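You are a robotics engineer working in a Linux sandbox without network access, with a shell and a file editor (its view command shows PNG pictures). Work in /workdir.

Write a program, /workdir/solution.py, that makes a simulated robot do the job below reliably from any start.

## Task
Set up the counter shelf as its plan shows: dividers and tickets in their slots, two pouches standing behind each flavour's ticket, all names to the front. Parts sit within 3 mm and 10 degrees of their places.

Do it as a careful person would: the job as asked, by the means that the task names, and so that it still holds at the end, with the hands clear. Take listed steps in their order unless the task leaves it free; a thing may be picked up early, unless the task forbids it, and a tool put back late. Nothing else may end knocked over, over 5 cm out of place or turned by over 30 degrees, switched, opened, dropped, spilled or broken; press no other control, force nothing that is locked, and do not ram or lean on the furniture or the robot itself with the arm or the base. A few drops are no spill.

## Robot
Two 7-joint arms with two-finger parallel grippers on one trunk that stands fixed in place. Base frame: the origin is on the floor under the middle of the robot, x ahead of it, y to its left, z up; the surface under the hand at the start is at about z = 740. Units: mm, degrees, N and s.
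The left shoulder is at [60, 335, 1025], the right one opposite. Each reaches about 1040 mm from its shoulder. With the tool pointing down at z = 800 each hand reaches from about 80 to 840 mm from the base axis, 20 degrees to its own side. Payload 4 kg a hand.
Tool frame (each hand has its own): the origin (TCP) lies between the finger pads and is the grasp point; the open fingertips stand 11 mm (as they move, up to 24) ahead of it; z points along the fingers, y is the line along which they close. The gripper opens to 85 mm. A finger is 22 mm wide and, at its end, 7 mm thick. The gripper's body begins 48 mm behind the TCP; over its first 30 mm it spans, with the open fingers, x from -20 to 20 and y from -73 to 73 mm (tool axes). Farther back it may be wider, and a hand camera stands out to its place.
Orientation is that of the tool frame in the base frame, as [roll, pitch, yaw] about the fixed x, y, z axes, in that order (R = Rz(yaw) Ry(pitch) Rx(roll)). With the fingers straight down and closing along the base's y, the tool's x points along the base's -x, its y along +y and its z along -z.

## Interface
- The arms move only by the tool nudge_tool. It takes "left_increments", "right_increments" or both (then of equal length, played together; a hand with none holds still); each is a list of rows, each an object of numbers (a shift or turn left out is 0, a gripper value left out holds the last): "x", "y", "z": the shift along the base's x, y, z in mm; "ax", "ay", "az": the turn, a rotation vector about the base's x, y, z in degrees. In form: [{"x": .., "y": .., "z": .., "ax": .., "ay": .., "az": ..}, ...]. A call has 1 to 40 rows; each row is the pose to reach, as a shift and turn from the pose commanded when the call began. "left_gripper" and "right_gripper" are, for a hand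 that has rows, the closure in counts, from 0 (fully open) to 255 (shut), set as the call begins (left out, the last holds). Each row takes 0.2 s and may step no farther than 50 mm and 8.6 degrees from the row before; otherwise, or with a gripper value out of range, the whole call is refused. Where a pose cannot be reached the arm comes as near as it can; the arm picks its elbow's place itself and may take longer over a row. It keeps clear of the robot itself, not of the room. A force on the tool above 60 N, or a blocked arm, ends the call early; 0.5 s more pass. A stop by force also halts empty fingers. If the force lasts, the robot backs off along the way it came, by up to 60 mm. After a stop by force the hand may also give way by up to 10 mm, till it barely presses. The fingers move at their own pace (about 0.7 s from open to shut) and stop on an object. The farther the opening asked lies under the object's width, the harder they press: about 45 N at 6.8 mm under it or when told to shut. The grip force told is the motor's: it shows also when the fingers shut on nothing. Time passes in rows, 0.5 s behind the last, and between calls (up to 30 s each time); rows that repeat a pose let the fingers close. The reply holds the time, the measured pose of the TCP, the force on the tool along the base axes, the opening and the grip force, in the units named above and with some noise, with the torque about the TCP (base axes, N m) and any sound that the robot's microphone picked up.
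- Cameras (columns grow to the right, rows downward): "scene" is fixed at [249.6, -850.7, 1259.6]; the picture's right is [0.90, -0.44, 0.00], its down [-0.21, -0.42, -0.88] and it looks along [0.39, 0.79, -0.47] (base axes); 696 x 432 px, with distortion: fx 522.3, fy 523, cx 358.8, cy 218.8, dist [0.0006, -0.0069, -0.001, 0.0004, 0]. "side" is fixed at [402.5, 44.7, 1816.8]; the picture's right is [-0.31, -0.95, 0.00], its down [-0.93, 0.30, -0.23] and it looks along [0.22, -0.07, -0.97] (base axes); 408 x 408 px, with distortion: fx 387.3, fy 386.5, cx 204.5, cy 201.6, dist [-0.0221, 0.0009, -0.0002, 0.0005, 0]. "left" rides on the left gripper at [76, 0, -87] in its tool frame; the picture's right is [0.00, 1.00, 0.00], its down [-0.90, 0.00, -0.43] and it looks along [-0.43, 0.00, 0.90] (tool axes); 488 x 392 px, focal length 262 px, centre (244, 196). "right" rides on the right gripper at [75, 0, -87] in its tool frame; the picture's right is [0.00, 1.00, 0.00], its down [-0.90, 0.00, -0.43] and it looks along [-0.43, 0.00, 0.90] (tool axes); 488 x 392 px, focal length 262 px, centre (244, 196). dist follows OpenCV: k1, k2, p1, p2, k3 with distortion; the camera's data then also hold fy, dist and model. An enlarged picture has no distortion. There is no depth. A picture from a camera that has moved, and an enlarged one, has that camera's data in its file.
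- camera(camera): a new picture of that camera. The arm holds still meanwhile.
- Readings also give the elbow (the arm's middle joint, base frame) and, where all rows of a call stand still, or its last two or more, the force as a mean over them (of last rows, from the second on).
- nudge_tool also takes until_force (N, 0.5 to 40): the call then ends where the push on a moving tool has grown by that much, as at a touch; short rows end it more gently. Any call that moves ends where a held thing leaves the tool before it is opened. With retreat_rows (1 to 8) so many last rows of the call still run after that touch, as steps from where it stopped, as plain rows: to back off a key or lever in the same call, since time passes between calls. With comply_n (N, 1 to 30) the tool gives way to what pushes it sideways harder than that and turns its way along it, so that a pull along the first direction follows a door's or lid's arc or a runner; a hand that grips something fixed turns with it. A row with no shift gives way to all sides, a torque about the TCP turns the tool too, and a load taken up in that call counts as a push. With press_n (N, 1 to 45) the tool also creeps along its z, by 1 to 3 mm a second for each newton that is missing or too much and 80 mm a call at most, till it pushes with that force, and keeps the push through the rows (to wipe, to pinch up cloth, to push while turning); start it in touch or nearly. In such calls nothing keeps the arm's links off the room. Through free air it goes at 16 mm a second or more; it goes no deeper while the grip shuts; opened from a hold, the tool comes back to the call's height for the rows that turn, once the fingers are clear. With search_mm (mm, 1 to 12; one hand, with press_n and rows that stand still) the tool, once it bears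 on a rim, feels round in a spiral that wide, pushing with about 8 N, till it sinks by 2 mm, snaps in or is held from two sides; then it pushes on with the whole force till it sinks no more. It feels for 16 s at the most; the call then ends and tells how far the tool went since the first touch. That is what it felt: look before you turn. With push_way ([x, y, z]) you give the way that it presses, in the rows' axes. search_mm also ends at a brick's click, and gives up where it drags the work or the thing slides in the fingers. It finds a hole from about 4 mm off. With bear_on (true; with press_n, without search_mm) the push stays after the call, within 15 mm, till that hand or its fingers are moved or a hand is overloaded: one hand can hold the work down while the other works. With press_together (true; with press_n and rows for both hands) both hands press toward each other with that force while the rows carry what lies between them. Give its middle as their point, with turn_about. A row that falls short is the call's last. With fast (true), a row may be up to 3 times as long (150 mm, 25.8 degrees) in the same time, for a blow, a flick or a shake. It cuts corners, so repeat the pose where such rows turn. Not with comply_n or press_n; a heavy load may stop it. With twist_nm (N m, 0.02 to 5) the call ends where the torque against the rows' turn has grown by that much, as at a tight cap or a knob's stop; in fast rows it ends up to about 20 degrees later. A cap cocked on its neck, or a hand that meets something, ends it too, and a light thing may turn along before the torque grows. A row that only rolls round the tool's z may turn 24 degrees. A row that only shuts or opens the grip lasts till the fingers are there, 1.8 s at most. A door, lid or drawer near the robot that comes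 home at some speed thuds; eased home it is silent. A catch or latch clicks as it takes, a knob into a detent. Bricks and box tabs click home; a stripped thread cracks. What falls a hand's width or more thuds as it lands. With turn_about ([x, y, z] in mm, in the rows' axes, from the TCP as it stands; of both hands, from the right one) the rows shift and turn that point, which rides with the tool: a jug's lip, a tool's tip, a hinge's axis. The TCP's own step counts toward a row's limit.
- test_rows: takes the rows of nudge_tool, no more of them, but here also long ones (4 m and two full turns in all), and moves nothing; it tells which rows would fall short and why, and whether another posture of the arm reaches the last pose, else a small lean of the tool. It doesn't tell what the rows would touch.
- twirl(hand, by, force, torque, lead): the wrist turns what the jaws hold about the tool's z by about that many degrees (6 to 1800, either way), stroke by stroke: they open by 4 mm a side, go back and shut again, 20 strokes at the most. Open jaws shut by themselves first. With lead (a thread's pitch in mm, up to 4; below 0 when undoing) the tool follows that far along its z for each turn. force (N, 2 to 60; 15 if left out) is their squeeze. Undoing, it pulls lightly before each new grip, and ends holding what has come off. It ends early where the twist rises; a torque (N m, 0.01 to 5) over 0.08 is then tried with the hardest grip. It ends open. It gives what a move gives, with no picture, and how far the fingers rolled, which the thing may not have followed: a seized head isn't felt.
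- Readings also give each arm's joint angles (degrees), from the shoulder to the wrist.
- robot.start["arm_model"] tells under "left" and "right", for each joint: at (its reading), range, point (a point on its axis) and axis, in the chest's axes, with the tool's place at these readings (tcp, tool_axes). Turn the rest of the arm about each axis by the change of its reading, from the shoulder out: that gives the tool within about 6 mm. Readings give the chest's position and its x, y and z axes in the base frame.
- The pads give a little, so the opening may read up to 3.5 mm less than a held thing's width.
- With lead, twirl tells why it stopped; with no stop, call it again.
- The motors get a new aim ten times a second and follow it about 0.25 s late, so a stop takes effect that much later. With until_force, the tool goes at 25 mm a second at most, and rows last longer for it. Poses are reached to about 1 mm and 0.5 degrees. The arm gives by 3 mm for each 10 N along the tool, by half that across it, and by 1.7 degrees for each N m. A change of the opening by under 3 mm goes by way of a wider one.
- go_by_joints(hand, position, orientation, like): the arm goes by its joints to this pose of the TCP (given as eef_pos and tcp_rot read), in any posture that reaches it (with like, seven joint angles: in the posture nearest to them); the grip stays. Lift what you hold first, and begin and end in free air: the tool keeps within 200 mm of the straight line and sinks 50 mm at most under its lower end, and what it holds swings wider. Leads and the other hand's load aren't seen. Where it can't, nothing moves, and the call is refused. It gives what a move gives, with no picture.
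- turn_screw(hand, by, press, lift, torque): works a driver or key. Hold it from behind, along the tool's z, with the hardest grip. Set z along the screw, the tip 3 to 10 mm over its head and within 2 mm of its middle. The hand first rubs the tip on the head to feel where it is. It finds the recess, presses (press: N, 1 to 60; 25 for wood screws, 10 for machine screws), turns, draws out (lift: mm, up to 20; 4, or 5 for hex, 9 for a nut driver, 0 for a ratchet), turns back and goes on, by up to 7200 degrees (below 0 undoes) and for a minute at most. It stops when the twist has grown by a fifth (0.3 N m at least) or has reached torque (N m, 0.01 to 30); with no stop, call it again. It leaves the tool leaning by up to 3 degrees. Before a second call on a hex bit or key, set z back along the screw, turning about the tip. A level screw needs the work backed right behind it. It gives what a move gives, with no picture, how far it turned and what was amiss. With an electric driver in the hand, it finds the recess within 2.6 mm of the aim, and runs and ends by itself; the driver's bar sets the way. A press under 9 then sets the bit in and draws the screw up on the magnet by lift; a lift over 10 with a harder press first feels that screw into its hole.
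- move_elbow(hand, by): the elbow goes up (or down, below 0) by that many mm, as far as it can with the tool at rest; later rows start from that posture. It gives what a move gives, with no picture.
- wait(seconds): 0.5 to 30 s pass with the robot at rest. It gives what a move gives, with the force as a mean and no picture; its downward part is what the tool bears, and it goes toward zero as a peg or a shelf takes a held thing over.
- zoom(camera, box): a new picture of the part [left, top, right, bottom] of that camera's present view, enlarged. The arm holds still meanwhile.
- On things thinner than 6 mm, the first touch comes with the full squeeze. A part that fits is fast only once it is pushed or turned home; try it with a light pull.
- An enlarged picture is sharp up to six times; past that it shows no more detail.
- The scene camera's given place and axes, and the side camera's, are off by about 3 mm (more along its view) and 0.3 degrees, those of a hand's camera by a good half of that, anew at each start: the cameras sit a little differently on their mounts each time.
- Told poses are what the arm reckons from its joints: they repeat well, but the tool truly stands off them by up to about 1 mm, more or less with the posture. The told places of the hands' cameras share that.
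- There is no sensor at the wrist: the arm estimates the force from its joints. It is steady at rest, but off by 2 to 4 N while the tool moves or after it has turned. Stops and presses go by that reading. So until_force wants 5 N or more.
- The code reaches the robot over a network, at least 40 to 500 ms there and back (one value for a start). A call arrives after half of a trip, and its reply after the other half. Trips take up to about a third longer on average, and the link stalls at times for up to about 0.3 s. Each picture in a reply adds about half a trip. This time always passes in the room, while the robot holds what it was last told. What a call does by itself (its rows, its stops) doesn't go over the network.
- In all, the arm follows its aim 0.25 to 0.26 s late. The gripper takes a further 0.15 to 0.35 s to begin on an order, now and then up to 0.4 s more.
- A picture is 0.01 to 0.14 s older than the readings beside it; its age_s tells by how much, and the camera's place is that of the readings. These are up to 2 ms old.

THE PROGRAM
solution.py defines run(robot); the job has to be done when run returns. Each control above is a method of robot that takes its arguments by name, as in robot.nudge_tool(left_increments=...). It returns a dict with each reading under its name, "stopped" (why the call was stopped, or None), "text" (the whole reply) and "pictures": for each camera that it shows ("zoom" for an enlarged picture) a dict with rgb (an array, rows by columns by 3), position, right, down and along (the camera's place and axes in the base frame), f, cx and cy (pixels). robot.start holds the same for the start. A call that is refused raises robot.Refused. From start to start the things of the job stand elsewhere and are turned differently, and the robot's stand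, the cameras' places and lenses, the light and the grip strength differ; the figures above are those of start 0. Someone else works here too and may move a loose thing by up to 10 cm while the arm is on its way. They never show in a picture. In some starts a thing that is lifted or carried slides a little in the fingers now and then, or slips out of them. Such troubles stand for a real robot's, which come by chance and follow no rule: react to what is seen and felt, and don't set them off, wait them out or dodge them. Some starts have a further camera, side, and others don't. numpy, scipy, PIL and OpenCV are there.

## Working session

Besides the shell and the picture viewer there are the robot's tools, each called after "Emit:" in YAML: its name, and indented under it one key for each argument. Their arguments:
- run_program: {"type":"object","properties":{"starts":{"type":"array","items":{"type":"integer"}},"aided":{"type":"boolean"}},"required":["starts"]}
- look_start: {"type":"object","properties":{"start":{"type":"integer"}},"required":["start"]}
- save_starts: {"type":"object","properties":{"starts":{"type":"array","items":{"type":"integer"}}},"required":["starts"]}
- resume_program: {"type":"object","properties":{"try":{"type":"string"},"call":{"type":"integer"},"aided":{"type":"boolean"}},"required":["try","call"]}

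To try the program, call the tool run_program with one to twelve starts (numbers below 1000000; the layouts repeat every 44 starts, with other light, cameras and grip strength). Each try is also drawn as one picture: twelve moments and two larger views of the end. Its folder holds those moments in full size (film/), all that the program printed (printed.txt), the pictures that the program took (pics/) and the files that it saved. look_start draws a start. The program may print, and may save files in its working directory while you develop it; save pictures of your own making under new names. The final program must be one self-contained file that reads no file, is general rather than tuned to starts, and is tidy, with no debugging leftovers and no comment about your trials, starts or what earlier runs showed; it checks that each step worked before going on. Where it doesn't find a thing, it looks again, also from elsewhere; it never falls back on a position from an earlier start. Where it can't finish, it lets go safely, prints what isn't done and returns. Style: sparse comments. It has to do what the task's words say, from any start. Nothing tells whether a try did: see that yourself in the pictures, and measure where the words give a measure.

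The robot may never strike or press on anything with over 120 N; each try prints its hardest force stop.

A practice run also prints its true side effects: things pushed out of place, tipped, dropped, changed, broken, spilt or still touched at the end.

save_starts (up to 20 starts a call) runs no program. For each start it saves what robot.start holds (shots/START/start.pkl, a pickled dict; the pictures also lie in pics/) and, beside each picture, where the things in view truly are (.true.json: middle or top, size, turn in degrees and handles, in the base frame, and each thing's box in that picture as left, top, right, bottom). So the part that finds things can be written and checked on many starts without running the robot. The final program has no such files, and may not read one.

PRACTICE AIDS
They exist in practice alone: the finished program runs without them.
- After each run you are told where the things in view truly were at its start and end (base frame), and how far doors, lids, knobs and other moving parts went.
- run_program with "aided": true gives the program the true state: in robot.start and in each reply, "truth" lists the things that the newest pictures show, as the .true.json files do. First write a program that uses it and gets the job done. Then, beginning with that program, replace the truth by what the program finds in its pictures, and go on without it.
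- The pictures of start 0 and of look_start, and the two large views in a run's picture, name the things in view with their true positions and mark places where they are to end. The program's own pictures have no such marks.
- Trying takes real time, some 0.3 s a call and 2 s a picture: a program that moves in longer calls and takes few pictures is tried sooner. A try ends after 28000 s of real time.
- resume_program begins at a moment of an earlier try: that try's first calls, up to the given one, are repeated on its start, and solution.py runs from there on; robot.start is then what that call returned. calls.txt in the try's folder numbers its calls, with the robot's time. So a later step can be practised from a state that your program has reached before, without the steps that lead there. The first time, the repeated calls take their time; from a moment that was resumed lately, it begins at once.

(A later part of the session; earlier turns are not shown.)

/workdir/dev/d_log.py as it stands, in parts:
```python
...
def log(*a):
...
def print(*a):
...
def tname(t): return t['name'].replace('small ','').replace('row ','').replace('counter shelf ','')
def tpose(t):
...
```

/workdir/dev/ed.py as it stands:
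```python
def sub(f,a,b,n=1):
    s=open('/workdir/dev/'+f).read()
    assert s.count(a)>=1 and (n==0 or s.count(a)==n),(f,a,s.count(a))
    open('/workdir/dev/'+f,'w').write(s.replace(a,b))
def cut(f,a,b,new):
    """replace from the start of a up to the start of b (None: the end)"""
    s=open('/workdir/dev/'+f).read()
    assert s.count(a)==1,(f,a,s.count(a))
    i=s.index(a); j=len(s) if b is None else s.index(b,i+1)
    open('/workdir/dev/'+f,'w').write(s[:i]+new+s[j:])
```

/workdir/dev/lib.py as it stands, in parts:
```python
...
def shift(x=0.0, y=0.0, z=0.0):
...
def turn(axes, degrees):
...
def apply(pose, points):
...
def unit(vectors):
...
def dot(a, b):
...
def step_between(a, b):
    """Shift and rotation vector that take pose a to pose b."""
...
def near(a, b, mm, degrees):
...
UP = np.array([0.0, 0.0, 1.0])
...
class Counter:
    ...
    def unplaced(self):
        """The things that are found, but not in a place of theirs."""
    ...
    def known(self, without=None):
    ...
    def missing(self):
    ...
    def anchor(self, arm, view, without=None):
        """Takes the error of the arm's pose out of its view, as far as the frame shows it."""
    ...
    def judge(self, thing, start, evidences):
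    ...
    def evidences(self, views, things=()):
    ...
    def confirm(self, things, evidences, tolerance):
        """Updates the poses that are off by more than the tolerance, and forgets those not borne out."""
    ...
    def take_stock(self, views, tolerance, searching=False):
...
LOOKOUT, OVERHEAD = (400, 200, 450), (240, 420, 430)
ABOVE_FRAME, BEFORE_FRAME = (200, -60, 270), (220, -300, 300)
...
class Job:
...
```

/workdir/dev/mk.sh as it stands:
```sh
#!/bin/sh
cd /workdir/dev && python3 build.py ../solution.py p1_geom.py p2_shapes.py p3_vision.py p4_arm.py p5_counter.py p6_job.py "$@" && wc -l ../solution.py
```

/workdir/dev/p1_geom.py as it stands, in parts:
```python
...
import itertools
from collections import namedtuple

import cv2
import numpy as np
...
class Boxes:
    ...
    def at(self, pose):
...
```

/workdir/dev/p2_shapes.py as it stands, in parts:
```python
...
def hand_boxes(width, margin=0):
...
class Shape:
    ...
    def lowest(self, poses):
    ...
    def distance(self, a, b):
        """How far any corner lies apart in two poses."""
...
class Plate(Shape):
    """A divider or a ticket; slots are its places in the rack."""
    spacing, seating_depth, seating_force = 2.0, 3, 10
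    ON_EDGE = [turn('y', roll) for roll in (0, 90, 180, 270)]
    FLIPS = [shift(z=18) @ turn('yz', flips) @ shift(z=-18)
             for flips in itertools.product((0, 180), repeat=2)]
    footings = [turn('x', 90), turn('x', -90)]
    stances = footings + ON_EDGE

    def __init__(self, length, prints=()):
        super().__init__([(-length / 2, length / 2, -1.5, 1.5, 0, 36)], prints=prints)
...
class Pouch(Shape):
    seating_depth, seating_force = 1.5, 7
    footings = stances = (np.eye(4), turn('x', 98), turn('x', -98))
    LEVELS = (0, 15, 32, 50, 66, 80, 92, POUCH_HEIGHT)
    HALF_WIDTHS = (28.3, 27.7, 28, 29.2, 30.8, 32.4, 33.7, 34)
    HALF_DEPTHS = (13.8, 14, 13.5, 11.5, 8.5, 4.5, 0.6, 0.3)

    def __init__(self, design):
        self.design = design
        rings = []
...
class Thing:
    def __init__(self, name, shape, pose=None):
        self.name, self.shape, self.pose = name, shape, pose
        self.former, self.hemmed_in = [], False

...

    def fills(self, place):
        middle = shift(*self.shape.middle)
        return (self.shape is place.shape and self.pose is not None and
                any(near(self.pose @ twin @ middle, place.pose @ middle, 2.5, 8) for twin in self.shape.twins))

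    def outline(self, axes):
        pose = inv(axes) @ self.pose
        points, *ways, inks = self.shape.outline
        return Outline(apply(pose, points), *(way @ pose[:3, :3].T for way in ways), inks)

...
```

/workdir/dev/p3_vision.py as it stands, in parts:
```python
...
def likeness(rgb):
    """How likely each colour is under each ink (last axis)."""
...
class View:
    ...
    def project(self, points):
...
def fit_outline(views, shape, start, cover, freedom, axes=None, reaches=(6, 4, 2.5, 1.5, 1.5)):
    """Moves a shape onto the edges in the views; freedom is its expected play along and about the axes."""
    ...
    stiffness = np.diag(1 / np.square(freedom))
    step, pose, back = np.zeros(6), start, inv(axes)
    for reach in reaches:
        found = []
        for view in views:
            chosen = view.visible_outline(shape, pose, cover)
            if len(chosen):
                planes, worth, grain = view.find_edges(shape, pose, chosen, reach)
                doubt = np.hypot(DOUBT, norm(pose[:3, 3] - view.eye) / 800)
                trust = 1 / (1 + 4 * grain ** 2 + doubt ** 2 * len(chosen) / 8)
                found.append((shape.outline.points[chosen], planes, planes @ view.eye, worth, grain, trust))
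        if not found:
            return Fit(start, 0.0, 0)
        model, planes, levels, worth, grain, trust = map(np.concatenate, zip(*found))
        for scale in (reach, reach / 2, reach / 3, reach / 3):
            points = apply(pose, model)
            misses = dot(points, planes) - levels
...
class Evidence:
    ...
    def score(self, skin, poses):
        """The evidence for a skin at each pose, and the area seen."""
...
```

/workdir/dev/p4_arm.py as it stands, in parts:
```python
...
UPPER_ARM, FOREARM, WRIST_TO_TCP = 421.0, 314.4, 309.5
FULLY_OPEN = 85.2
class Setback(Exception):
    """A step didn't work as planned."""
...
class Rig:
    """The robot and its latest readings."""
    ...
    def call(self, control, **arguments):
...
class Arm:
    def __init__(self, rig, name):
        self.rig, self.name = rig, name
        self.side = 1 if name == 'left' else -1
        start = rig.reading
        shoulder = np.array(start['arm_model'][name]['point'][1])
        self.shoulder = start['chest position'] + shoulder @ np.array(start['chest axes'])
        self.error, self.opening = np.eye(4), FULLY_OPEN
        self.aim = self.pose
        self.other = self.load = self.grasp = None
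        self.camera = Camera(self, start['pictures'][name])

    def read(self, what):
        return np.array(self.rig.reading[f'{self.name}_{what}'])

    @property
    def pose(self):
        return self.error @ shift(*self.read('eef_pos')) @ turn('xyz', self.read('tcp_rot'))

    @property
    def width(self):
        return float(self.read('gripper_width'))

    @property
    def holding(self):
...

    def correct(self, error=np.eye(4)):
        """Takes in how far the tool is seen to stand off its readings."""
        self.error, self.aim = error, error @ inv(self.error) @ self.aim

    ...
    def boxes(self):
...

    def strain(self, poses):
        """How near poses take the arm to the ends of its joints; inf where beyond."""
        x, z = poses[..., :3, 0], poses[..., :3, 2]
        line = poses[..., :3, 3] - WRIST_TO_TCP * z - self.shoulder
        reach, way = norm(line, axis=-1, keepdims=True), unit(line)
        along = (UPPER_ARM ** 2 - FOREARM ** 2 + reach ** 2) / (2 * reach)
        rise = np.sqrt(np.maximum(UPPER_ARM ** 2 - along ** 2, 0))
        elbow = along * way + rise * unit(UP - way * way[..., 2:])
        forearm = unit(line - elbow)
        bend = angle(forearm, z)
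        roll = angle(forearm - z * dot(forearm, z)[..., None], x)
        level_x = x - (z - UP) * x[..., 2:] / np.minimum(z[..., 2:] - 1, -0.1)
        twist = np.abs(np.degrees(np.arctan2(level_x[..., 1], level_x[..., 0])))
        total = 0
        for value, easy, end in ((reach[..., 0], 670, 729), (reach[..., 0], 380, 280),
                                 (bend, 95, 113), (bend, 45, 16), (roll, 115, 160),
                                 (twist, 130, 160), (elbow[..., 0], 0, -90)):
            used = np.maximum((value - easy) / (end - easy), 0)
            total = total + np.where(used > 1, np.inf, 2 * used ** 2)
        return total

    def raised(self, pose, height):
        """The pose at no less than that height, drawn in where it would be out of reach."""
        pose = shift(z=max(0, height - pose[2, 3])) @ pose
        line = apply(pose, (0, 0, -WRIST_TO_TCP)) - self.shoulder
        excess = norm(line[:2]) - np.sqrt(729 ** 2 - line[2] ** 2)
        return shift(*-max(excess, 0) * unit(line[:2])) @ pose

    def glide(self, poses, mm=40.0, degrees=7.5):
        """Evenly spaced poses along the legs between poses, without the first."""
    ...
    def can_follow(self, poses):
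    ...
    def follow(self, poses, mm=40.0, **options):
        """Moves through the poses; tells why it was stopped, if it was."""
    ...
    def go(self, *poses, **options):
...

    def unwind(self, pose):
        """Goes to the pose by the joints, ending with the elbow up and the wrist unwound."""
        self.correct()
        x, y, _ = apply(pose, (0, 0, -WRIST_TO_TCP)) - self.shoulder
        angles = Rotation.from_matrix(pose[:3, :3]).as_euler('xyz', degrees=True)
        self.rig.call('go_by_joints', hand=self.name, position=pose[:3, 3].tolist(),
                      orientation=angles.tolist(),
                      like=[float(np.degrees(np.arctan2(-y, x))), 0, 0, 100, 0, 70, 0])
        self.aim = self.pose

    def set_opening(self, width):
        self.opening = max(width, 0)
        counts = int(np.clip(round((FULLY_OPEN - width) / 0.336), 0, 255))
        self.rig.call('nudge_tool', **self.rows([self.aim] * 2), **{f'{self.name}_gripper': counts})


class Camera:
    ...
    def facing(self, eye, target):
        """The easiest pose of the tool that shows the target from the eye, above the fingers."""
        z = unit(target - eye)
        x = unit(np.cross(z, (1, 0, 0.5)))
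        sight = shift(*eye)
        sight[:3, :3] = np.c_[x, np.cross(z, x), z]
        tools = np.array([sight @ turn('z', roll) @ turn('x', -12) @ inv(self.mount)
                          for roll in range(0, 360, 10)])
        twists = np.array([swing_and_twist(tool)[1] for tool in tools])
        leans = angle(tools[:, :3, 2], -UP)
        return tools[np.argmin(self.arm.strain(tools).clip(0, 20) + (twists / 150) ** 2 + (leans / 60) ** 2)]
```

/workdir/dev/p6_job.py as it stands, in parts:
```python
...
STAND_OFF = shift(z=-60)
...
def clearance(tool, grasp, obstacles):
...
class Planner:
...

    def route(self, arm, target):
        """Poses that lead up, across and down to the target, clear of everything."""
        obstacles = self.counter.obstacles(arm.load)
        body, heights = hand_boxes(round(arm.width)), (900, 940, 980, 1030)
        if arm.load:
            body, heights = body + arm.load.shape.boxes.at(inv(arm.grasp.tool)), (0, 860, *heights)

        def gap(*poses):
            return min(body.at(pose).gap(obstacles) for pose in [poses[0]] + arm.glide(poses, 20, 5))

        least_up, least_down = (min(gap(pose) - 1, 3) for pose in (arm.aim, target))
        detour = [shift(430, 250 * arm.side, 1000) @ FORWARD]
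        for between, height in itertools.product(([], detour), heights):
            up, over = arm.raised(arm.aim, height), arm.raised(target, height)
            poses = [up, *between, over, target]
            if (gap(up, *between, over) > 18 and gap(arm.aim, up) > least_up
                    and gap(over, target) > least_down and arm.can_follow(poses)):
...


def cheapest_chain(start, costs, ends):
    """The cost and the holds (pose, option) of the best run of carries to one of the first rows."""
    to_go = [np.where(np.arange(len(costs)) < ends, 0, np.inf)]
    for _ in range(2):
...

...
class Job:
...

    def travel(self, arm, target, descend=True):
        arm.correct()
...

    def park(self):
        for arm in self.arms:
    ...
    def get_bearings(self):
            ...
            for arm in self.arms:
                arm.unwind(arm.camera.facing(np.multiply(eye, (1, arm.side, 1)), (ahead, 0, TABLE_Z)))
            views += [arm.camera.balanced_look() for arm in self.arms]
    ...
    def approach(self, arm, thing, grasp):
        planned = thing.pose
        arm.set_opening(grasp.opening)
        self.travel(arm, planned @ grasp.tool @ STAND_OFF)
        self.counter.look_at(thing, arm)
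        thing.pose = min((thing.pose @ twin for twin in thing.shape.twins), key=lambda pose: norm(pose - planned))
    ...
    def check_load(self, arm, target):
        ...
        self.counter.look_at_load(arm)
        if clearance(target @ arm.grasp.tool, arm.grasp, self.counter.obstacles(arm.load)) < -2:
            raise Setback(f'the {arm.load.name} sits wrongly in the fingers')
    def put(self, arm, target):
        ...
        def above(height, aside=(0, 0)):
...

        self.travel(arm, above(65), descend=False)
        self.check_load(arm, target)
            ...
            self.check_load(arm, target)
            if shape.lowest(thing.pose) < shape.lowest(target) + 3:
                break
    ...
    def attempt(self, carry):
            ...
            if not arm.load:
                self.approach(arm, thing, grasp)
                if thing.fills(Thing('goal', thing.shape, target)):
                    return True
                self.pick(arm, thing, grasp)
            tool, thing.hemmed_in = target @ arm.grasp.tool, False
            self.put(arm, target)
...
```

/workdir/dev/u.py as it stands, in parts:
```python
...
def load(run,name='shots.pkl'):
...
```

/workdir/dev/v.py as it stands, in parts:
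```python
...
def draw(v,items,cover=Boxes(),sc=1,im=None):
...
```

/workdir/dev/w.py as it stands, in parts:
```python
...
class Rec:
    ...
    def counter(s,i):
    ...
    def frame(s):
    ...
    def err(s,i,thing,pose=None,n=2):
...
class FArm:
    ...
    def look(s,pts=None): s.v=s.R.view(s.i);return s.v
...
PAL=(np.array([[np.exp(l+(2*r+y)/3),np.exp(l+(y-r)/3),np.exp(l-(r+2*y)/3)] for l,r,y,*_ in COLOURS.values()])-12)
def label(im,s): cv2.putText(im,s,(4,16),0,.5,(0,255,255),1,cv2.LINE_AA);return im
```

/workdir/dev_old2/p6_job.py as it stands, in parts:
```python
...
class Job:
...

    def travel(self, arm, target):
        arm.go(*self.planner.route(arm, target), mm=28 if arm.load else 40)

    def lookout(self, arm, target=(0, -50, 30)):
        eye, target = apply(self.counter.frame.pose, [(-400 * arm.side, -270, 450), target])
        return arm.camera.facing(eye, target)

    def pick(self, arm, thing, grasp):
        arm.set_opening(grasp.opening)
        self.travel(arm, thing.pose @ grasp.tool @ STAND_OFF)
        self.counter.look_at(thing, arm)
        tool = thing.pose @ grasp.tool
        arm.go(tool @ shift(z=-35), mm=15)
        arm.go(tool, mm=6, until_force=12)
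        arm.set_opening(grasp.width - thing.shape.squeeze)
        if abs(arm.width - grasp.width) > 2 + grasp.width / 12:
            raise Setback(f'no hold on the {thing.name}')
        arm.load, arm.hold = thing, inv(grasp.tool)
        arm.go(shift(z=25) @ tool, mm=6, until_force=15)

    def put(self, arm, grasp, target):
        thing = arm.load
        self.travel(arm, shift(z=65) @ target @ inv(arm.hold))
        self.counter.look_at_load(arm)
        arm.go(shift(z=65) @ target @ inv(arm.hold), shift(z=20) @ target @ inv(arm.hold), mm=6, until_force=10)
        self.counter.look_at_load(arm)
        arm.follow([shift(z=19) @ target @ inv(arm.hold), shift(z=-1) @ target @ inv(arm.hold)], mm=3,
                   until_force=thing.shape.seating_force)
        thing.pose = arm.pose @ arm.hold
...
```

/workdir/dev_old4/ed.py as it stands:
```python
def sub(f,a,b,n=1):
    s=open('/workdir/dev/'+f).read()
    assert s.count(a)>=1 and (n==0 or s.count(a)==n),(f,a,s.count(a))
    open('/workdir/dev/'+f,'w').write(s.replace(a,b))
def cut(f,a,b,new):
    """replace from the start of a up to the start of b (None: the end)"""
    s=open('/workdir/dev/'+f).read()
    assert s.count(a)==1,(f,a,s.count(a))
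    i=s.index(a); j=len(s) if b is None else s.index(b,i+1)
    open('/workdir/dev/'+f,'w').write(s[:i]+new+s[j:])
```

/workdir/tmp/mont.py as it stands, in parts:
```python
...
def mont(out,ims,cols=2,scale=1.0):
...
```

```bash
cd /workdir/dev && cat t28.py; python3 - <<'E'
import re,glob
for f in sorted(glob.glob('/workdir/runs/012_start*/log.txt')):
    R=[]
    for l in open(f):
        m=re.match(r'\s+([\d.]+) ([lr]) (\w) (?:\{.*?\} )?\[(.*?)\] q \[(.*?)\] E (-?\d+) (-?\d+)',l)
        if m: R.append((m[2],int(m[6]),int(m[7]),m[1],m[4],m[5]))
    L=sorted([r for r in R if r[0]=='l'],key=lambda r:-r[2]);seen=[]
    for r in L:
        if r[2]>455 and all(abs(float(r[3])-float(s[3]))>25 for s in seen): seen.append(r)
    print(f[14:24],'min elbow x',min(r[1] for r in R),len(seen))
    for r in seen[:4]: print('   ',r[1:])
E
```

```text
from w import *
for n in sys.argv[1:]:
    R=Rec(n)
    class Rb: start=dict(R.start)
    j=Job(Rb());rows=[]
    for i,p in enumerate(R.S):
        j.rig.reading=p['reading']
        for a in j.arms:
            T=a.pose;z=T[:3,2];line=T[:3,3]-WRIST_TO_TCP*z-a.shoulder;reach=norm(line);way=line/reach
            al=(UPPER_ARM**2-FOREARM**2+reach**2)/(2*reach);e=a.shoulder+al*way+np.sqrt(max(UPPER_ARM**2-al**2,0))*unit(UP-way*way[2])
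            rows.append((i,a.name,a.read('elbow'),e,a.read('joint angles'),T[:3,3],line))
    for nm in ('left','right'):
        L=[r for r in rows if r[1]==nm];print(n,nm,np.percentile([norm(r[2]-r[3]) for r in L],(50,90,100)),'max y',max(abs(r[2][1]) for r in L),'min x',min(r[2][0] for r in L))
    last=None
    for r in rows:
        if r[1]=='left' and r[2][1]>440 and (last is None or norm(last-r[2])>15): last=r[2];print('  ',r[0],*[x.round() for x in r[2:]])
012_start0 min elbow x -13 0
012_start1 min elbow x -104 15
    (270, 544, '496.6', '444.8 55.1 1021.7', '-43 46 -99 120 64 33 36')
    (265, 544, '593.3', '445 57.1 1021.5', '-44 46 -98 121 63 32 37')
    (265, 544, '703.5', '443.7 56.2 1021.2', '-44 46 -98 121 63 31 38')
    (265, 544, '1796.8', '444.8 56.2 1021.7', '-44 46 -98 121 64 31 37')
012_start2 min elbow x -19 2
    (73, 558, '982.5', '455.1 289.2 1152.2', '91 -34 69 98 12 67 -111')
    (46, 464, '1250.8', '455.1 289.4 1152.4', '80 -20 76 98 -9 67 -89')
012_start3 min elbow x -104 0
012_start4 min elbow x 28 0
012_start5 min elbow x -11 4
    (75, 557, '1467.5', '455.6 281.6 1151.6', '91 -34 68 98 13 66 -112')
    (405, 506, '906.3', '690.2 405.5 874', '-26 67 -9 38 -28 92 116')
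    (-11, 480, '1640.7', '442.6 411.9 1077.6', '61 -24 77 113 -7 49 78')
    (-11, 478, '2171.6', '442.7 412.2 1077.7', '61 -24 77 113 -7 49 78')
012_start6 min elbow x -111 6
    (-111, 593, '1468.1', '356.6 394.5 1114', '-120 49 -116 114 6 59 -19')
    (409, 486, '1057.1', '536.1 461.1 769.6', '-23 66 -24 60 23 87 -5')
    (-95, 481, '1091.9', '357 394.3 1115.2', '-132 32 -105 114 -18 63 11')
    (-84, 472, '1575.1', '374.3 489.8 1074.3', '42 -30 72 116 -5 53 69')
012_start8 min elbow x -28 0
```

```bash
cd /workdir/dev && sed -i 's/np.hypot(DOUBT,/np.hypot(0.5,/' p3_vision.py && python3 - <<'E'
import pickle,numpy as np
np.set_printoptions(precision=2,suppress=True,linewidth=170)
s=pickle.load(open('/workdir/shots/1/start.pkl','rb'))
for a in ('left','right'):
    m=s['arm_model'][a];print(a,'at',m['at'],'range',m['range'])
E
grep -E "^\s+[0-9.]+ l [ng]|^CARRY.* l " ../runs/012_start1/log.txt | python3 -c "
import sys,re
last=None
for l in sys.stdin:
    m=re.match(r'\s+([\d.]+) ([lr]) (\w) (?:\{.*?\} )?\[(.*?)\] q \[(.*?)\] E (-?\d+) (-?\d+)',l)
    if not m: continue
    q=list(map(int,m[5].split()))
    if float(m[1])>1500: break
    if last is None or max(abs(a-b) for a,b in zip(q,last))>22: print(m[1][:-2],m[3],' '.join(x.split('.')[0] for x in m[4].split()),'|',m[5],'|',m[6],m[7]);last=q
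" | head -70
```

```text
left at [21.09, 24.11, -19.32, 75.77, 7.88, 81.37, 139.98] range [[-175.0, 175.0], [-126.0, 126.0], [-175.0, 175.0], [2.0, 145.0], [-175.0, 175.0], [-117.0, 117.0], [-175.0, 175.0]]
right at [-50.08, 36.33, -90.13, 91.07, 36.38, 89.15, 139.27] range [[-175.0, 175.0], [-126.0, 126.0], [-175.0, 175.0], [2.0, 145.0], [-175.0, 175.0], [-117.0, 117.0], [-175.0, 175.0]]
13 g 446 281 1161 | -14 0 2 94 -30 78 -92 | 56 335
43 n 586 4 924 | 32 36 -6 83 16 44 -112 | 272 206
58 n 435 73 971 | -45 41 -82 129 67 10 57 | 244 530
76 n 419 216 1104 | -104 5 -134 103 21 63 -127 | 38 354
80 g 419 216 1104 | -49 -10 -66 103 2 61 -108 | 2 277
88 n 411 172 1185 | -45 0 -33 99 -47 83 -85 | 52 331
95 n 433 185 1155 | -39 1 -38 94 -31 75 -111 | 58 337
145 n 480 -120 850 | 31 54 -42 72 47 65 -79 | 354 162
156 n 653 -29 899 | 19 60 -44 48 45 76 -52 | 403 216
177 n 433 185 1155 | -44 2 -43 94 -30 75 -111 | 60 340
290 n 472 -220 850 | 32 68 -60 52 51 73 16 | 394 134
301 n 593 19 863 | 0 63 -64 68 49 71 34 | 433 339
323 n 432 185 1155 | -46 1 -45 94 -30 75 -111 | 58 339
481 n 587 3 923 | 17 40 -32 82 38 50 -127 | 319 259
495 n 448 62 968 | -40 46 -87 126 77 22 26 | 279 530
514 n 419 216 1104 | -95 5 -126 103 22 64 -128 | 41 362
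518 g 419 215 1104 | -49 -10 -65 103 2 61 -108 | 1 276
529 n 412 172 1185 | -45 0 -33 99 -47 83 -85 | 53 332
537 n 433 186 1155 | -39 1 -38 94 -30 75 -112 | 59 337
578 n 586 3 923 | 18 40 -30 82 36 49 -126 | 314 254
592 n 448 64 968 | -41 45 -86 126 76 20 27 | 274 528
610 n 419 216 1104 | -95 5 -127 104 22 64 -128 | 41 363
614 g 419 215 1104 | -48 -10 -65 103 2 60 -108 | 1 276
625 n 411 172 1185 | -45 0 -33 99 -47 83 -85 | 53 332
633 n 433 185 1156 | -39 1 -38 94 -30 75 -112 | 59 338
688 n 585 3 923 | 18 40 -30 82 37 49 -126 | 315 255
702 n 447 63 970 | -41 44 -86 126 76 20 29 | 272 528
720 n 418 214 1104 | -93 5 -125 103 22 64 -129 | 43 363
724 g 419 216 1104 | -49 -10 -66 103 3 61 -109 | 2 278
735 n 412 172 1184 | -45 0 -32 99 -48 83 -85 | 52 331
743 n 432 185 1155 | -39 1 -37 95 -31 75 -111 | 57 336
845 n 632 157 894 | -5 44 -41 84 40 51 -37 | 346 363
857 n 675 -75 979 | 31 61 -34 24 40 88 -44 | 378 146
878 n 433 185 1155 | -34 1 -33 94 -31 75 -112 | 59 337
934 n 589 3 923 | 19 39 -27 82 33 48 -124 | 310 248
948 n 445 63 969 | -41 45 -86 127 77 20 31 | 272 532
968 n 419 215 1104 | -98 5 -129 104 22 63 -128 | 40 361
972 g 419 215 1104 | -49 -10 -65 103 2 61 -109 | 1 277
983 n 411 173 1185 | -45 0 -33 99 -47 83 -85 | 52 331
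991 n 433 185 1155 | -39 1 -38 94 -30 75 -111 | 59 338
1025 n 587 2 923 | 18 40 -30 82 36 49 -126 | 316 255
1038 n 446 62 968 | -41 47 -88 126 79 23 26 | 283 536
1058 n 418 215 1104 | -94 6 -126 103 22 64 -129 | 42 364
1062 g 418 215 1104 | -50 -10 -66 103 2 61 -108 | 0 273
1073 n 412 173 1184 | -46 0 -33 99 -47 83 -84 | 53 332
1081 n 433 186 1155 | -39 1 -38 94 -31 75 -111 | 58 337
1125 n 544 156 1076 | -1 34 -52 68 38 91 -32 | 289 341
1129 g 543 156 1077 | 40 26 24 70 1 82 -5 | 206 213
1137 n 563 20 1142 | 24 24 20 75 -53 75 -45 | 221 264
1173 n 433 185 1156 | 35 -1 36 96 -30 75 -112 | 58 339
1191 n 588 4 923 | 50 37 27 84 -15 44 -88 | 228 136
1205 n 438 83 970 | -47 38 -78 130 33 4 94 | 228 523
1221 n 419 216 1103 | -85 -42 -57 104 -42 78 -61 | 26 46
1225 g 419 216 1104 | -48 -10 -65 103 2 61 -108 | 1 277
1236 n 412 172 1184 | -45 0 -33 99 -47 83 -85 | 53 332
1244 n 433 185 1156 | -39 1 -38 94 -31 75 -111 | 58 337
1298 n 367 18 876 | -20 48 -64 117 20 26 56 | 346 442
1313 n 671 -165 979 | 48 55 -3 41 32 63 -58 | 297 78
1333 n 432 186 1156 | 7 -1 9 96 -31 75 -111 | 57 336
1349 n 645 178 857 | 38 69 11 43 33 94 -122 | 375 93
1363 n 668 -254 980 | 57 64 0 32 47 61 -72 | 268 15
1383 n 432 185 1155 | 1 0 2 95 -31 75 -111 | 58 335
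1399 n 564 264 821 | 0 62 -11 54 4 93 -13 | 430 333
1414 n 312 -277 862 | 18 89 -72 59 4 61 96 | 462 208
1435 n 421 117 1114 | -11 8 -21 95 -30 73 -79 | 114 346
1438 n 433 185 1155 | -15 0 -14 95 -31 75 -111 | 60 336
1455 n 310 -277 899 | 45 63 -57 49 40 80 53 | 327 72
1469 n 627 14 912 | 21 49 -23 61 26 66 -44 | 355 222
1489 n 433 186 1155 | -12 0 -10 95 -31 75 -111 | 59 335
```

```bash
cd /workdir/dev && sed -n '20,24p' ../runs/012_start1/calls.txt | cut -c1-300; python3 - <<'E'
import pickle,numpy as np
np.set_printoptions(precision=2,suppress=True,linewidth=170)
s=pickle.load(open('/workdir/shots/1/start.pkl','rb'))
m=s['arm_model']['left']
for k in m: 
    if k not in('range','at'): print(k,m[k])
print(s['left_eef_pos'],s['left_tcp_rot'],s['chest position'],s['chest axes'])
E
cat fake.py; grep -h "REFUSED\|TEST" ../runs/012_start*/log.txt | cut -c1-220 | sort | uniq -c | sort -rn | head
```

```text
20 49.6 s zoom
21 50.0 s test_rows
22 58.4 s nudge_tool
23 60.2 s nudge_tool
24 61.4 s go_by_joints
point [[60.0, 330.0, -128.4], [61.9, 335.0, 0.0], [144.4, 310.0, 192.0], [220.6, 274.2, 384.9], [374.5, 136.8, 354.7], [454.6, 69.3, 338.9], [454.6, 69.1, 171.4]]
axis [[0.0, 0.0, -1.0], [0.3598, 0.933, 0.0], [0.3811, -0.147, 0.9128], [0.6213, 0.7718, -0.1351], [0.7573, -0.6357, -0.1492], [0.643, 0.7659, 0.0004], [0.0009, -0.0002, -1.0]]
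slides [False, False, False, False, False, False, False]
tcp [454.8, 69.1, 29.4]
tool_axes [[-1.0, -0.0001, -0.0009], [-0.0001, 1.0, -0.0002], [0.0009, -0.0002, -1.0]]
[454.6, 69.3, 1054.3] [180.0, 0.1, 180.0] [0.2, 0.0, 1024.8] [[1.0, 0.0004, 0.0], [-0.0004, 1.0, 0.0], [0.0, 0.0, 1.0]]
# stand-in to check planning offline
from t20 import *
def make(n):
    R=Run('009_start'+n)
    class Rb: start=dict(R.start)
    j=Job(Rb());c=j.counter;th=truths(R);d=j.rig.reading
    W=[R.view(2),R.view(3)];c.find_table(W);c.frame.pose=th[0].pose
    c.take_stock([c.look(FakeArm(R),i) for i in (4,5,8,9,12,13)],4)
    def travel(a,T,**k):
        print('  look',a.name,T[:3,3],swing_and_twist(T),a.strain(T).round(1),apply(T,(0,0,-310)))
        d[a.name+'_eef_pos']=T[:3,3]; d[a.name+'_tcp_rot']=Rotation.from_matrix(T[:3,:3]).as_euler('xyz',degrees=True); d[a.name+'_elbow']=a.shoulder+[0,0,420];a.aim=T
    j.travel=travel
    for van in (OVERHEAD,LOOKOUT):
      for x in (-325,325,0):
        for a in j.arms: j.park(a,van,x)
    return j
def play(j,n=40):
    c=j.counter
    for k in range(n):
        t0=time.time();x=j.next_carry(False)
        if not x: print('END',[p.name for p in c.empty_places()]);break
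        print('  ',x.thing.name,round(x.cost,1),x.arm.name,round(x.grasp.width),(x.grasp.tool[:3,2]*100).round(),x.target[:3,3].round(),x.target[2,:3].round(1),round(time.time()-t0,1)); x.thing.pose=x.target
if __name__=='__main__':
    for n in sys.argv[1:]: play(make(n))
```

```bash
cd /workdir/dev && python3 - <<'E'
from ed import *
cut('p4_arm.py',"    @property\n    def wound_up","    def correct(","")
sub('p4_arm.py',"        start = rig.reading\n","        self.senses = np.array([-self.side, 1, self.side, 1, self.side, 1, self.side])\n        start = rig.reading\n")
cut('p4_arm.py',"    def strain(self, poses):","    def raised(",'''    def pose_at(self, angles):
        angles = angles * self.senses
        return (shift(*self.shoulder) @ turn('ZYZ', angles[:3]) @ shift(z=UPPER_ARM) @ turn('y', angles[3])
                @ shift(z=FOREARM) @ turn('ZYZ', angles[4:] + (0, 0, 180)) @ shift(z=WRIST_TO_TCP))

    def posture(self, poses):
        """The joint angles that reach poses with the elbow up."""
        x, y, z, tcp = np.moveaxis(poses[..., :3, :], -1, 0)
        line = tcp - WRIST_TO_TCP * z - self.shoulder
        reach, way = norm(line, axis=-1, keepdims=True), unit(line)
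        hinge = unit(np.cross(UP, way))
        along = (UPPER_ARM ** 2 - FOREARM ** 2 + reach ** 2) / (2 * reach)
        upper = along * way + np.sqrt(np.maximum(UPPER_ARM ** 2 - along ** 2, 0)) * np.cross(way, hinge)
        fore = unit(line - upper)
        sines = (line[..., 1], dot(np.cross(UP, upper), hinge), 0, dot(np.cross(upper, fore), hinge),
                 dot(z, hinge), norm(np.cross(fore, z), axis=-1), -dot(fore, y))
        cosines = (line[..., 0], upper[..., 2], 1, dot(upper, fore),
                   dot(z, np.cross(hinge, fore)), dot(fore, z), dot(fore, x))
        return np.degrees(np.stack(np.broadcast_arrays(*map(np.arctan2, sines, cosines)), -1)) * self.senses

    def strain(self, poses, by_joints=False):
        """How near poses take the arm to the ends of its joints or to a singular posture; inf where beyond."""
        _, lean, _, flex, _, bend, roll = np.moveaxis(self.posture(poses), -1, 0)
        x, z = poses[..., :3, 0], poses[..., :3, 2]
        level_x = x - (z - UP) * x[..., 2:] / np.minimum(z[..., 2:] - 1, -0.1)
        twist = np.degrees(np.arctan2(level_x[..., 1], level_x[..., 0]))
        limits = [(flex, 52, 15), (flex, 118, 136), (bend, 95, 113), (abs(roll), 115, 160),
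                  (abs(twist), 130, 160), (bend, 45, 18), (lean, 0, -15) if by_joints else (lean, 25, 8)]
        used = np.array([np.maximum((value - easy) / (end - easy), 0) for value, easy, end in limits])
        return np.where(used > 1, np.inf, 2 * used ** 2).sum(0)

''')
cut('p4_arm.py',"    def unwind(self, pose):","    def set_opening",'''    def swing_path(self, start, end):
        """The poses that the tool passes as it goes by the joints, from a start above where it is."""
        angles = self.read('joint angles') + self.posture(start) - self.posture(self.aim)
        return [self.pose_at(between) for between in np.linspace(angles, self.posture(end), 40)]

    def swing(self, pose):
        """Goes to the pose by the joints, ending with the elbow up."""
        angles = Rotation.from_matrix(pose[:3, :3]).as_euler('xyz', degrees=True)
        self.rig.call('go_by_joints', hand=self.name, position=pose[:3, 3].tolist(),
                      orientation=angles.tolist(), like=self.posture(pose).tolist())
        self.aim = self.pose
        if not near(self.aim, pose, 10, 4):
            raise Setback(f"{self.name} hand: {self.rig.reading['stopped'] or 'the arm fell short'}")

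''')
sub('p4_arm.py',"""        return tools[np.argmin(self.arm.strain(tools).clip(0, 20) + (twists / 150) ** 2 + (leans / 60) ** 2)]""",
"""        strains = self.arm.strain(tools, by_joints=True).clip(0, 20)
        return tools[np.argmin(strains + (twists / 150) ** 2 + (leans / 60) ** 2)]""")
E
cat > t44.py <<'E'
from w import *
import pickle
E=[]
for n in range(32):
    s=pickle.load(open('/workdir/shots/%d/start.pkl'%n,'rb'))
    class Rb: start=s
    r=Rig(Rb())
    for a in r.arms: E.append(np.r_[step_between(a.pose_at(a.read('joint angles')),a.pose),step_between(a.pose_at(a.posture(a.pose)),a.pose),a.read('joint angles')[[2,6]],a.read('elbow')[1]*a.side,a.pose[2,3]])
print(np.min(E,0),np.max(E,0))
R=Rec('012_start1')
class Rb: start=dict(R.start)
j=Job(Rb());E=[]
for p in R.S:
    j.rig.reading=p['reading']
    for a in j.arms: E.append(np.r_[step_between(a.pose_at(a.read('joint angles')),a.pose),step_between(a.pose_at(a.posture(a.pose)),a.pose)])
print(np.abs(E).max(0))
for fx,fy in ((648,-120),(648,80),(748,-120),(748,80)):
    F=shift(fx,fy,740)@turn('z',-90);fr=shift(-468)@F;print(fx,fy)
    for a in j.arms:
        out=[]
        for ax,(ac,d,h),x,y in ((fr,LOOKOUT,0,380),(fr,LOOKOUT,325,380),(fr,LOOKOUT,-325,380),(fr,OVERHEAD,325,380),(fr,OVERHEAD,-325,380),(F,ABOVE_FRAME,-120*a.side,0),(F,BEFORE_FRAME,0,-90)):
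            T=a.camera.facing(*apply(ax,[(-ac*a.side,d,h),(x,y,20)]));out.append('%s %.1f'%(','.join(map(str,a.posture(T)[[0,1,3,4,5,6]].round().astype(int))),a.strain(T,True)))
        print('  ',' | '.join(out))
E
python3 t44.py
```

```text
[ -12.43  -12.05   -6.44   -0.1    -0.13   -0.1    -0.     -0.     -0.     -0.     -0.     -0.    -92.6  -154.4   196.1   984.6 ] [   8.84    6.06    8.65    0.12    0.13    0.17    0.      0.      0.      0.      0.      0.     93.8   157.9   536.   1091.7 ]
[18.29 11.94 13.28  0.14  0.15  0.21  0.    0.    0.    0.    0.    0.  ]
648 -120
   0,-1,96,-31,74,-113 0.0 | -10,-2,101,-47,81,-86 0.0 | 32,-5,105,18,64,-128 0.3 | 13,23,75,-44,69,-51 0.0 | 28,25,69,11,83,-14 0.0 | 36,36,83,10,44,-108 0.0 | 9,14,132,-89,39,-151 2.9
   -50,-1,103,-39,86,-8 0.0 | -61,1,112,-41,68,101 0.0 | -56,7,99,-45,102,-3 0.3 | -2,18,80,8,74,15 0.0 | -16,25,73,-44,90,-31 0.0 | 9,29,92,-2,44,-93 0.0 | -12,0,125,-42,44,-95 0.4
648 80
   -36,-1,98,-34,86,-51 0.0 | -52,2,104,-46,99,-5 0.1 | -58,-1,115,-41,68,108 0.0 | -12,23,76,-44,86,-33 0.0 | 4,17,81,9,75,9 0.0 | 14,30,91,0,44,-99 0.0 | -3,-2,126,-42,40,-103 0.6
   -6,-3,98,-31,75,-98 0.1 | 22,-4,103,13,64,-126 0.3 | -17,0,99,-47,86,-82 0.0 | 23,23,72,11,81,-10 0.0 | 8,23,76,-45,72,-47 0.0 | 31,36,82,7,46,-111 0.0 | 31,4,120,-22,24,-148 2.3
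748 -120
   3,-1,100,-31,57,-64 0.0 | -8,1,102,-52,69,-44 0.0 | 25,0,105,19,50,-95 0.0 | 11,38,50,-42,78,-57 0.0 | 23,40,44,11,92,-8 0.1 | 30,44,67,7,47,-90 0.0 | 29,17,104,-21,28,-147 1.8
   -38,8,93,-40,79,-17 0.0 | -37,0,111,-34,47,36 0.0 | -44,15,88,-49,95,-12 0.0 | -2,33,57,8,83,15 0.0 | -15,38,53,-46,93,-27 0.0 | 7,37,80,-4,43,-71 0.0 | -6,10,113,-41,40,-91 0.1
748 80
   -33,5,97,-40,75,-21 0.0 | -40,11,93,-50,91,-13 0.0 | -38,0,113,-39,50,61 0.0 | -10,38,51,-44,92,-42 0.0 | 3,32,58,9,82,11 0.0 | 11,37,80,-2,43,-77 0.0 | -2,11,112,-40,40,-105 0.1
   -4,0,100,-34,61,-57 0.0 | 17,-1,107,15,48,-85 0.0 | -16,3,100,-52,74,-40 0.0 | 19,38,48,10,90,-4 0.0 | 6,38,51,-43,81,-53 0.0 | 26,42,72,5,44,-86 0.0 | 23,15,106,-27,30,-138 1.2
```

```bash
cd /workdir/dev && python3 - <<'E'
from ed import *
cut('p4_arm.py',"    def swing(self, pose):","    def set_opening",'''    def swing(self, pose):
        """Goes to the pose by the joints, ending with the elbow up; tells whether it got there."""
        angles = Rotation.from_matrix(pose[:3, :3]).as_euler('xyz', degrees=True)
        with suppress(Setback):
            self.rig.call('go_by_joints', hand=self.name, position=pose[:3, 3].tolist(),
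                          orientation=angles.tolist(), like=self.posture(pose).tolist())
        self.aim = self.pose
        return near(self.aim, pose, 10, 4)

''')
sub('p1_geom.py',"from collections import namedtuple\n","from collections import namedtuple\nfrom contextlib import suppress\n")
cut('p6_job.py',"    def route(self, arm, target):","\ndef cheapest_chain",'''    def route(self, arm, target, by_joints):
        """The poses above the hand and above its target between which it passes clear of everything."""
        obstacles, body = self.counter.obstacles(arm.load), hand_boxes(round(arm.width))
        if arm.load:
            body += arm.load.shape.boxes.at(inv(arm.grasp.tool))

        def gap(poses):
            return min(body.at(pose).gap(obstacles, 40) for pose in poses)

        def can_rise(low, high):
            return gap(arm.glide([low, high], 20)) > min(gap([low]) - 1, 3)

        for height in (920, 950, 990, 1030) if by_joints else (0, 860, 900, 940, 980, 1030):
            up, over = arm.raised(arm.aim, height), arm.raised(target, height)
            if by_joints:
                clear = gap(arm.swing_path(up, over)) > 35
            else:
                clear = gap(arm.glide([up, up, over], 20, 5)) > 18
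            if (clear and can_rise(arm.aim, up) and can_rise(target, over)
                    and (by_joints or arm.can_follow([up, over, target]))):
                return up, over
        return None

''')
cut('p6_job.py',"    def travel(self","    def park(self)",'''    def travel(self, arm, target):
        """Takes the hand over the target; if it is empty, best by the joints, which keeps the elbow in."""
        arm.correct()
        for by_joints in (False, True) if arm.load else (True, False):
            route = self.planner.route(arm, target, by_joints)
            if route and not by_joints:
                return arm.go(*route, mm=28)
            if route:
                if not near(arm.aim, route[0], 5, 1):
                    arm.follow(route[:1])
                if arm.swing(route[1]):
                    return None
        raise Setback(f'no way for the {arm.name} hand')

    def watch(self, arm, axes, vantage, x, y):
        """Takes an empty hand to a vantage, with its camera on a point."""
        across, deep, high = vantage
        pose = arm.camera.facing(*apply(axes, [(-across * arm.side, deep, high), (x, y, 20)]))
        if not near(arm.aim, pose, 15, 3):
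            try:
                self.travel(arm, pose)
            except Setback:
                arm.follow([arm.raised(arm.aim, 1030)], mm=12, until_force=15)
                arm.swing(arm.raised(pose, 1030))
        if arm.opening < FULLY_OPEN:
            arm.set_opening(FULLY_OPEN)

''')
sub('p6_job.py',"arm.unwind(arm.camera","arm.swing(arm.camera")
sub('p6_job.py',"""        self.travel(arm, planned @ grasp.tool @ STAND_OFF)
""","""        self.travel(arm, stand_off)
        arm.go(stand_off, mm=25)
""")
sub('p6_job.py',"        planned = thing.pose\n","        planned, stand_off = thing.pose, thing.pose @ grasp.tool @ STAND_OFF\n")
sub('p6_job.py',"self.travel(arm, above(65), descend=False)","self.travel(arm, above(65))")
sub('p6_job.py',"< shape.lowest(target) + 3:","< shape.lowest(target) + 4.5:")
E
grep -n "sits wrongly" -B9 ../runs/012_start3/log.txt | grep -v "^[0-9]*-    " | cut -c1-175 | head -40;  grep -n "sits wrongly" -B9 ../runs/012_start[0-24-8]/log.txt | grep -v "txt-[0-9]*-    " | cut -c18-200 | head -30
```

```text
230- AT 198 [-96.3 -160.7 13.8] up [1 -96 -28] ERR [-0.3 0.3 -0.2] y-92 t105/106 e0.90 c0.72 a0.61 o0.2
237-  LOAD 200 [-173.7 -346.5 102.9] up [0 -100 0] ERR [0.3 -0.5 -1.1] y-130 t89/90 change [-0.5 -0.2 -0.1 0 0.1 0] anchor [0 0 0]
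238:PRINT the ratlami ticket sits wrongly in the fingers
240- NOPLAN ratlami ticket False None 0.8s
241-CARRY ratlami ticket r w60 [0 97 24] to [-173 -346 2] up [0 -100 0] $0.0
243-  LOAD 202 [-174 -345.4 65.8] up [0 -100 0] ERR [0 -0.4 -1.2] y-130 t89/90 change [0 -0.1 0.2 0 0.2 0] anchor [0 0 0]
244:PRINT the ratlami ticket sits wrongly in the fingers
246- NOPLAN ratlami ticket False None 0.9s
247-CARRY ratlami ticket r w60 [0 97 24] to [-173 -346 2] up [0 -100 0] $0.0
249-  LOAD 204 [-173.5 -345.5 66.1] up [0 -100 1] ERR [-0.5 0.5 -0.9] y-130 t89/90 change [-0.1 -0.1 0.1 0 0.1 0] anchor [0 0 0]
250:PRINT the ratlami ticket sits wrongly in the fingers
252- NOPLAN ratlami ticket False None 0.9s
253-CARRY ratlami ticket r w60 [0 97 24] to [-173 -346 2] up [0 -100 1] $0.0
255-  LOAD 206 [-173.5 -345.9 66] up [0 -100 1] ERR [-0.5 0.1 -1] y-130 t89/90 change [-0.1 -0.2 0 0 0.1 0] anchor [0 0 0]
256:PRINT the ratlami ticket sits wrongly in the fingers
1/log.txt-724- AT 580 [-174.2 -346.5 12.7] up [0 99 -14] ERR [1.8 0.5 1.7] y69 t98/98 e0.63 c0.72 a0.60 o0.1
1/log.txt-730-  LOAD 582 [76.8 -346.1 118.5] up [0 4 100] ERR [-1.2 1.9 -0.5] y-48 t2/2 change [1.6 -0.1 0.2 -0.1 -2.4 0.2] anchor [0 0 0]
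1/log.txt:731:PRINT the ratlami pouch sits wrongly in the fingers

6/log.txt-458- AT 282 [274.7 -107.3 16.7] up [0 99 -14] ERR [0.7 2.7 1.7] y82 t98/98 e0.53 c0.61 a0.56 o0.1
6/log.txt-464-  LOAD 284 [-168 -291.1 115.4] up [0 16 99] ERR [3 4.9 -1.6] y-130 t1/9 change [-0.4 -0.2 -2.2 0.3 -9.4 -0.1] anchor [0 0 0]
6/log.txt:465:PRINT the ratlami pouch sits wrongly in the fingers
```

```bash
cd /workdir/dev && python3 - <<'E'
from ed import *
sub('p6_job.py',"""        if clearance(target @ arm.grasp.tool, arm.grasp, self.counter.obstacles(arm.load)) < -2:""",
"""        if clearance(shift(z=3) @ target @ arm.grasp.tool, arm.grasp, self.counter.obstacles(arm.load)) < -2:""")
sub('p2_shapes.py',"self.former, self.hemmed_in = [], False","self.former, self.hemmed_in, self.touch_ups = [], False, 0")
cut('p2_shapes.py',"    def fills(self, place):","    def outline(self",'''    def fills(self, place):
        middle, leeway = shift(*self.shape.middle), min(self.shape.leeway + 0.3 * self.touch_ups, 3)
        return (self.shape is place.shape and self.pose is not None and
                any(near(self.pose @ twin @ middle, place.pose @ middle, leeway, 7) for twin in self.shape.twins))

''')
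sub('p2_shapes.py',"    spacing, seating_depth, seating_force = 2.0, 3, 10","    spacing, leeway, seating_depth, seating_force = 2.0, 2.7, 3, 10")
sub('p2_shapes.py',"    seating_depth, seating_force = 1.5, 7","    leeway, seating_depth, seating_force = 1.9, 1.5, 7")
sub('p6_job.py',"""                self.approach(arm, thing, grasp)
                if thing.fills(Thing('goal', thing.shape, target)):
                    return True
""","""                self.approach(arm, thing, grasp)
                if thing.fills(Thing('goal', thing.shape, target)):
                    return True
                thing.touch_ups += near(thing.pose, target, 10, 20)
""")
E
cat > t45.py <<'E'
# survey replay: RUN:first:last ; glance replay: RUN:i
from w import *
for a in sys.argv[1:]:
    n,*I=a.split(':');R=Rec(n);I=list(map(int,I));i=I[0];c=R.counter(i);t0=time.time()
    before={t:t.pose for t in c.fixtures+c.loose};print('==',a,'missing',[t.name for t in c.missing()])
    def av(k): a=FArm(R,k);return c.anchor(a,a.look())
    if len(I)==2:
        V=[av(k) for k in range(*I) if R.S[k]['f']>263];c.take_stock(V,4,True);m=I[1]-i
    else:
        watched=c.fixtures[1:]+c.unplaced();m=2
        ev=c.evidences([av(i),av(i+1)],[t for t in c.known() if t not in watched]);c.confirm(watched,ev,10)
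    for t,b in before.items():
        if t.pose is not b: print('  ',t.name,'LOST' if t.pose is None else (apply(inv(c.frame.pose),t.middle()).round(),t.pose[2,:3],R.err(i,t,n=m)[0]))
    print('  missing',[t.name for t in c.missing()],round(time.time()-t0))
E
grep -h SURVEY ../runs/012_start{0,1,2,3,6,8}/log.txt | grep -v "missing \[\]" | awk '!s[$10 $11 $12 $13]++' | cut -c1-100
(python3 t45.py 012_start0:446 012_start2:288 012_start0:452:488 012_start6:378:414 > ../tmp/o1 & sleep 3; python3 t45.py 012_start1:114:150 012_start5:290 012_start5:386:422 > ../tmp/o2; wait); cat ../tmp/o1 ../tmp/o2
```

```text
SURVEY 208-250 t916 cpu 51 frame moved 0.2 missing [aloo pouch]
SURVEY 448-490 t1774 cpu 46 frame moved 1.7 missing [ratlami pouch]
SURVEY 258-300 t1178 cpu 99 frame moved 0.6 missing [gathiya pouch]
SURVEY 454-496 t1926 cpu 61 frame moved 0.5 missing [pudina ticket]
SURVEY 490-532 t2259 cpu 50 frame moved 0.4 missing [pudina pouch]
== 012_start0:446 missing []
  missing [] 2
== 012_start2:288 missing []
   ratlami sev pouch LOST
  missing ['ratlami sev pouch'] 1
== 012_start0:452:488 missing ['ratlami sev pouch']
  missing ['ratlami sev pouch'] 26
== 012_start6:378:414 missing ['pudina mix pouch']
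   pudina mix pouch (array([-167., -352.,   52.]), array([ 0., -0.,  1.]), array([0.65, 0.02, 0.25]))
  missing [] 27
== 012_start1:114:150 missing ['pudina mix ticket']
   ratlami sev pouch (array([ 270., -118.,   17.]), array([-0.  ,  0.99, -0.14]), array([ 1.64, -1.36,  1.69]))
  missing ['pudina mix ticket'] 32
== 012_start5:290 missing []
  missing [] 1
== 012_start5:386:422 missing ['ratlami sev pouch', 'pudina mix pouch']
   ratlami sev pouch (array([-200., -365.,   52.]), array([-0.,  0.,  1.]), array([ 0.94, -0.44, -0.75]))
   pudina mix pouch (array([-176., -348.,   52.]), array([-0., -0.,  1.]), array([1.19, 0.31, 0.25]))
   gathiya pouch (array([ 48., -17.,  66.]), array([ 0., -0.,  1.]), array([0.65, 0.09, 0.25]))
  missing [] 48
```

```bash
cd /workdir/dev && cat > t46.py <<'E'
# per-view judgement of a true pose: RUN:first:last:name-part:x:y
from w import *
ims=[]
for a in sys.argv[1:]:
    n,i,j,nm,x,y=a.split(':');i,j=int(i),int(j);R=Rec(n);c=R.counter(i);F=R.frame()
    T=min((t for p in R.S[i:j] for t in p['truth'] if nm in t['name']),key=lambda t:norm(apply(inv(F),t['centre'])[:2]-(int(x),int(y))))
    P=c.frame.pose@inv(F)@tpose(T)
    t=min((t for t in c.loose if t.name==tname(T)),key=lambda t:0 if t.pose is None else norm(t.pose-P));t.pose=None
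    def av(k): a=FArm(R,k);return c.anchor(a,a.look())
    V=[av(k) for k in range(i,j) if R.S[k]['f']>263 or j-i<3];ev=c.evidences(V,c.known());s=c.judge(t,P,ev);print(a,T['tilt'],np.array(s[1:]),round(s.merit,2),t.shape.distance(s.pose,P).round(1))
    for e in ev:
        f=fit_outline([e.view],t.shape,s.pose,c.boxes(t),(1e-3,)*6,reaches=(1.5,))
        if f.count>20:
            sc=e.score(t.shape.skin,s.pose[None])[:,0];v=e.view
            u=v.project(apply(P,t.shape.middle))[0];h=int(70*v.focal/norm(v.eye-P[:3,3]))
            im=draw(v,[(t.shape,s.pose,(0,255,0))],c.boxes(t),3);ink=cv2.resize(PAL[likeness(v.rgb).argmax(-1)][...,::-1].astype('u1'),None,fx=3,fy=3,interpolation=0)
            cr=lambda im:cv2.resize(cv2.getRectSubPix(im,(6*h,6*h),tuple(u*3)),(240,240),interpolation=cv2.INTER_AREA)
            ims.append(label(np.hstack([cr(im),cr(ink)]),'%d n%d e%.2f c%.2f'%(v.index,f.count,f.support,sc[0]/(sc[1]+1))))
mont('/workdir/tmp/a.png',ims[:24],4)
E
python3 t46.py 012_start0:452:488:ratlami:-170:-350 012_start2:288:290:ratlami:-170:-350 "012_start1:114:150:pudina mix ticket:89:-72"
```

```text
012_start0:452:488:ratlami:-170:-350 0 [0.51 0.16 1.74 0.1 ] 0.49 1.7
012_start2:288:290:ratlami:-170:-350 0 [ 0.47 -0.09  0.37  0.1 ] 0.32 2.6
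012_start1:114:150:pudina mix ticket:89:-72 0 [ 0.75 -0.2   1.94  0.2 ] 0.5 1.4
```

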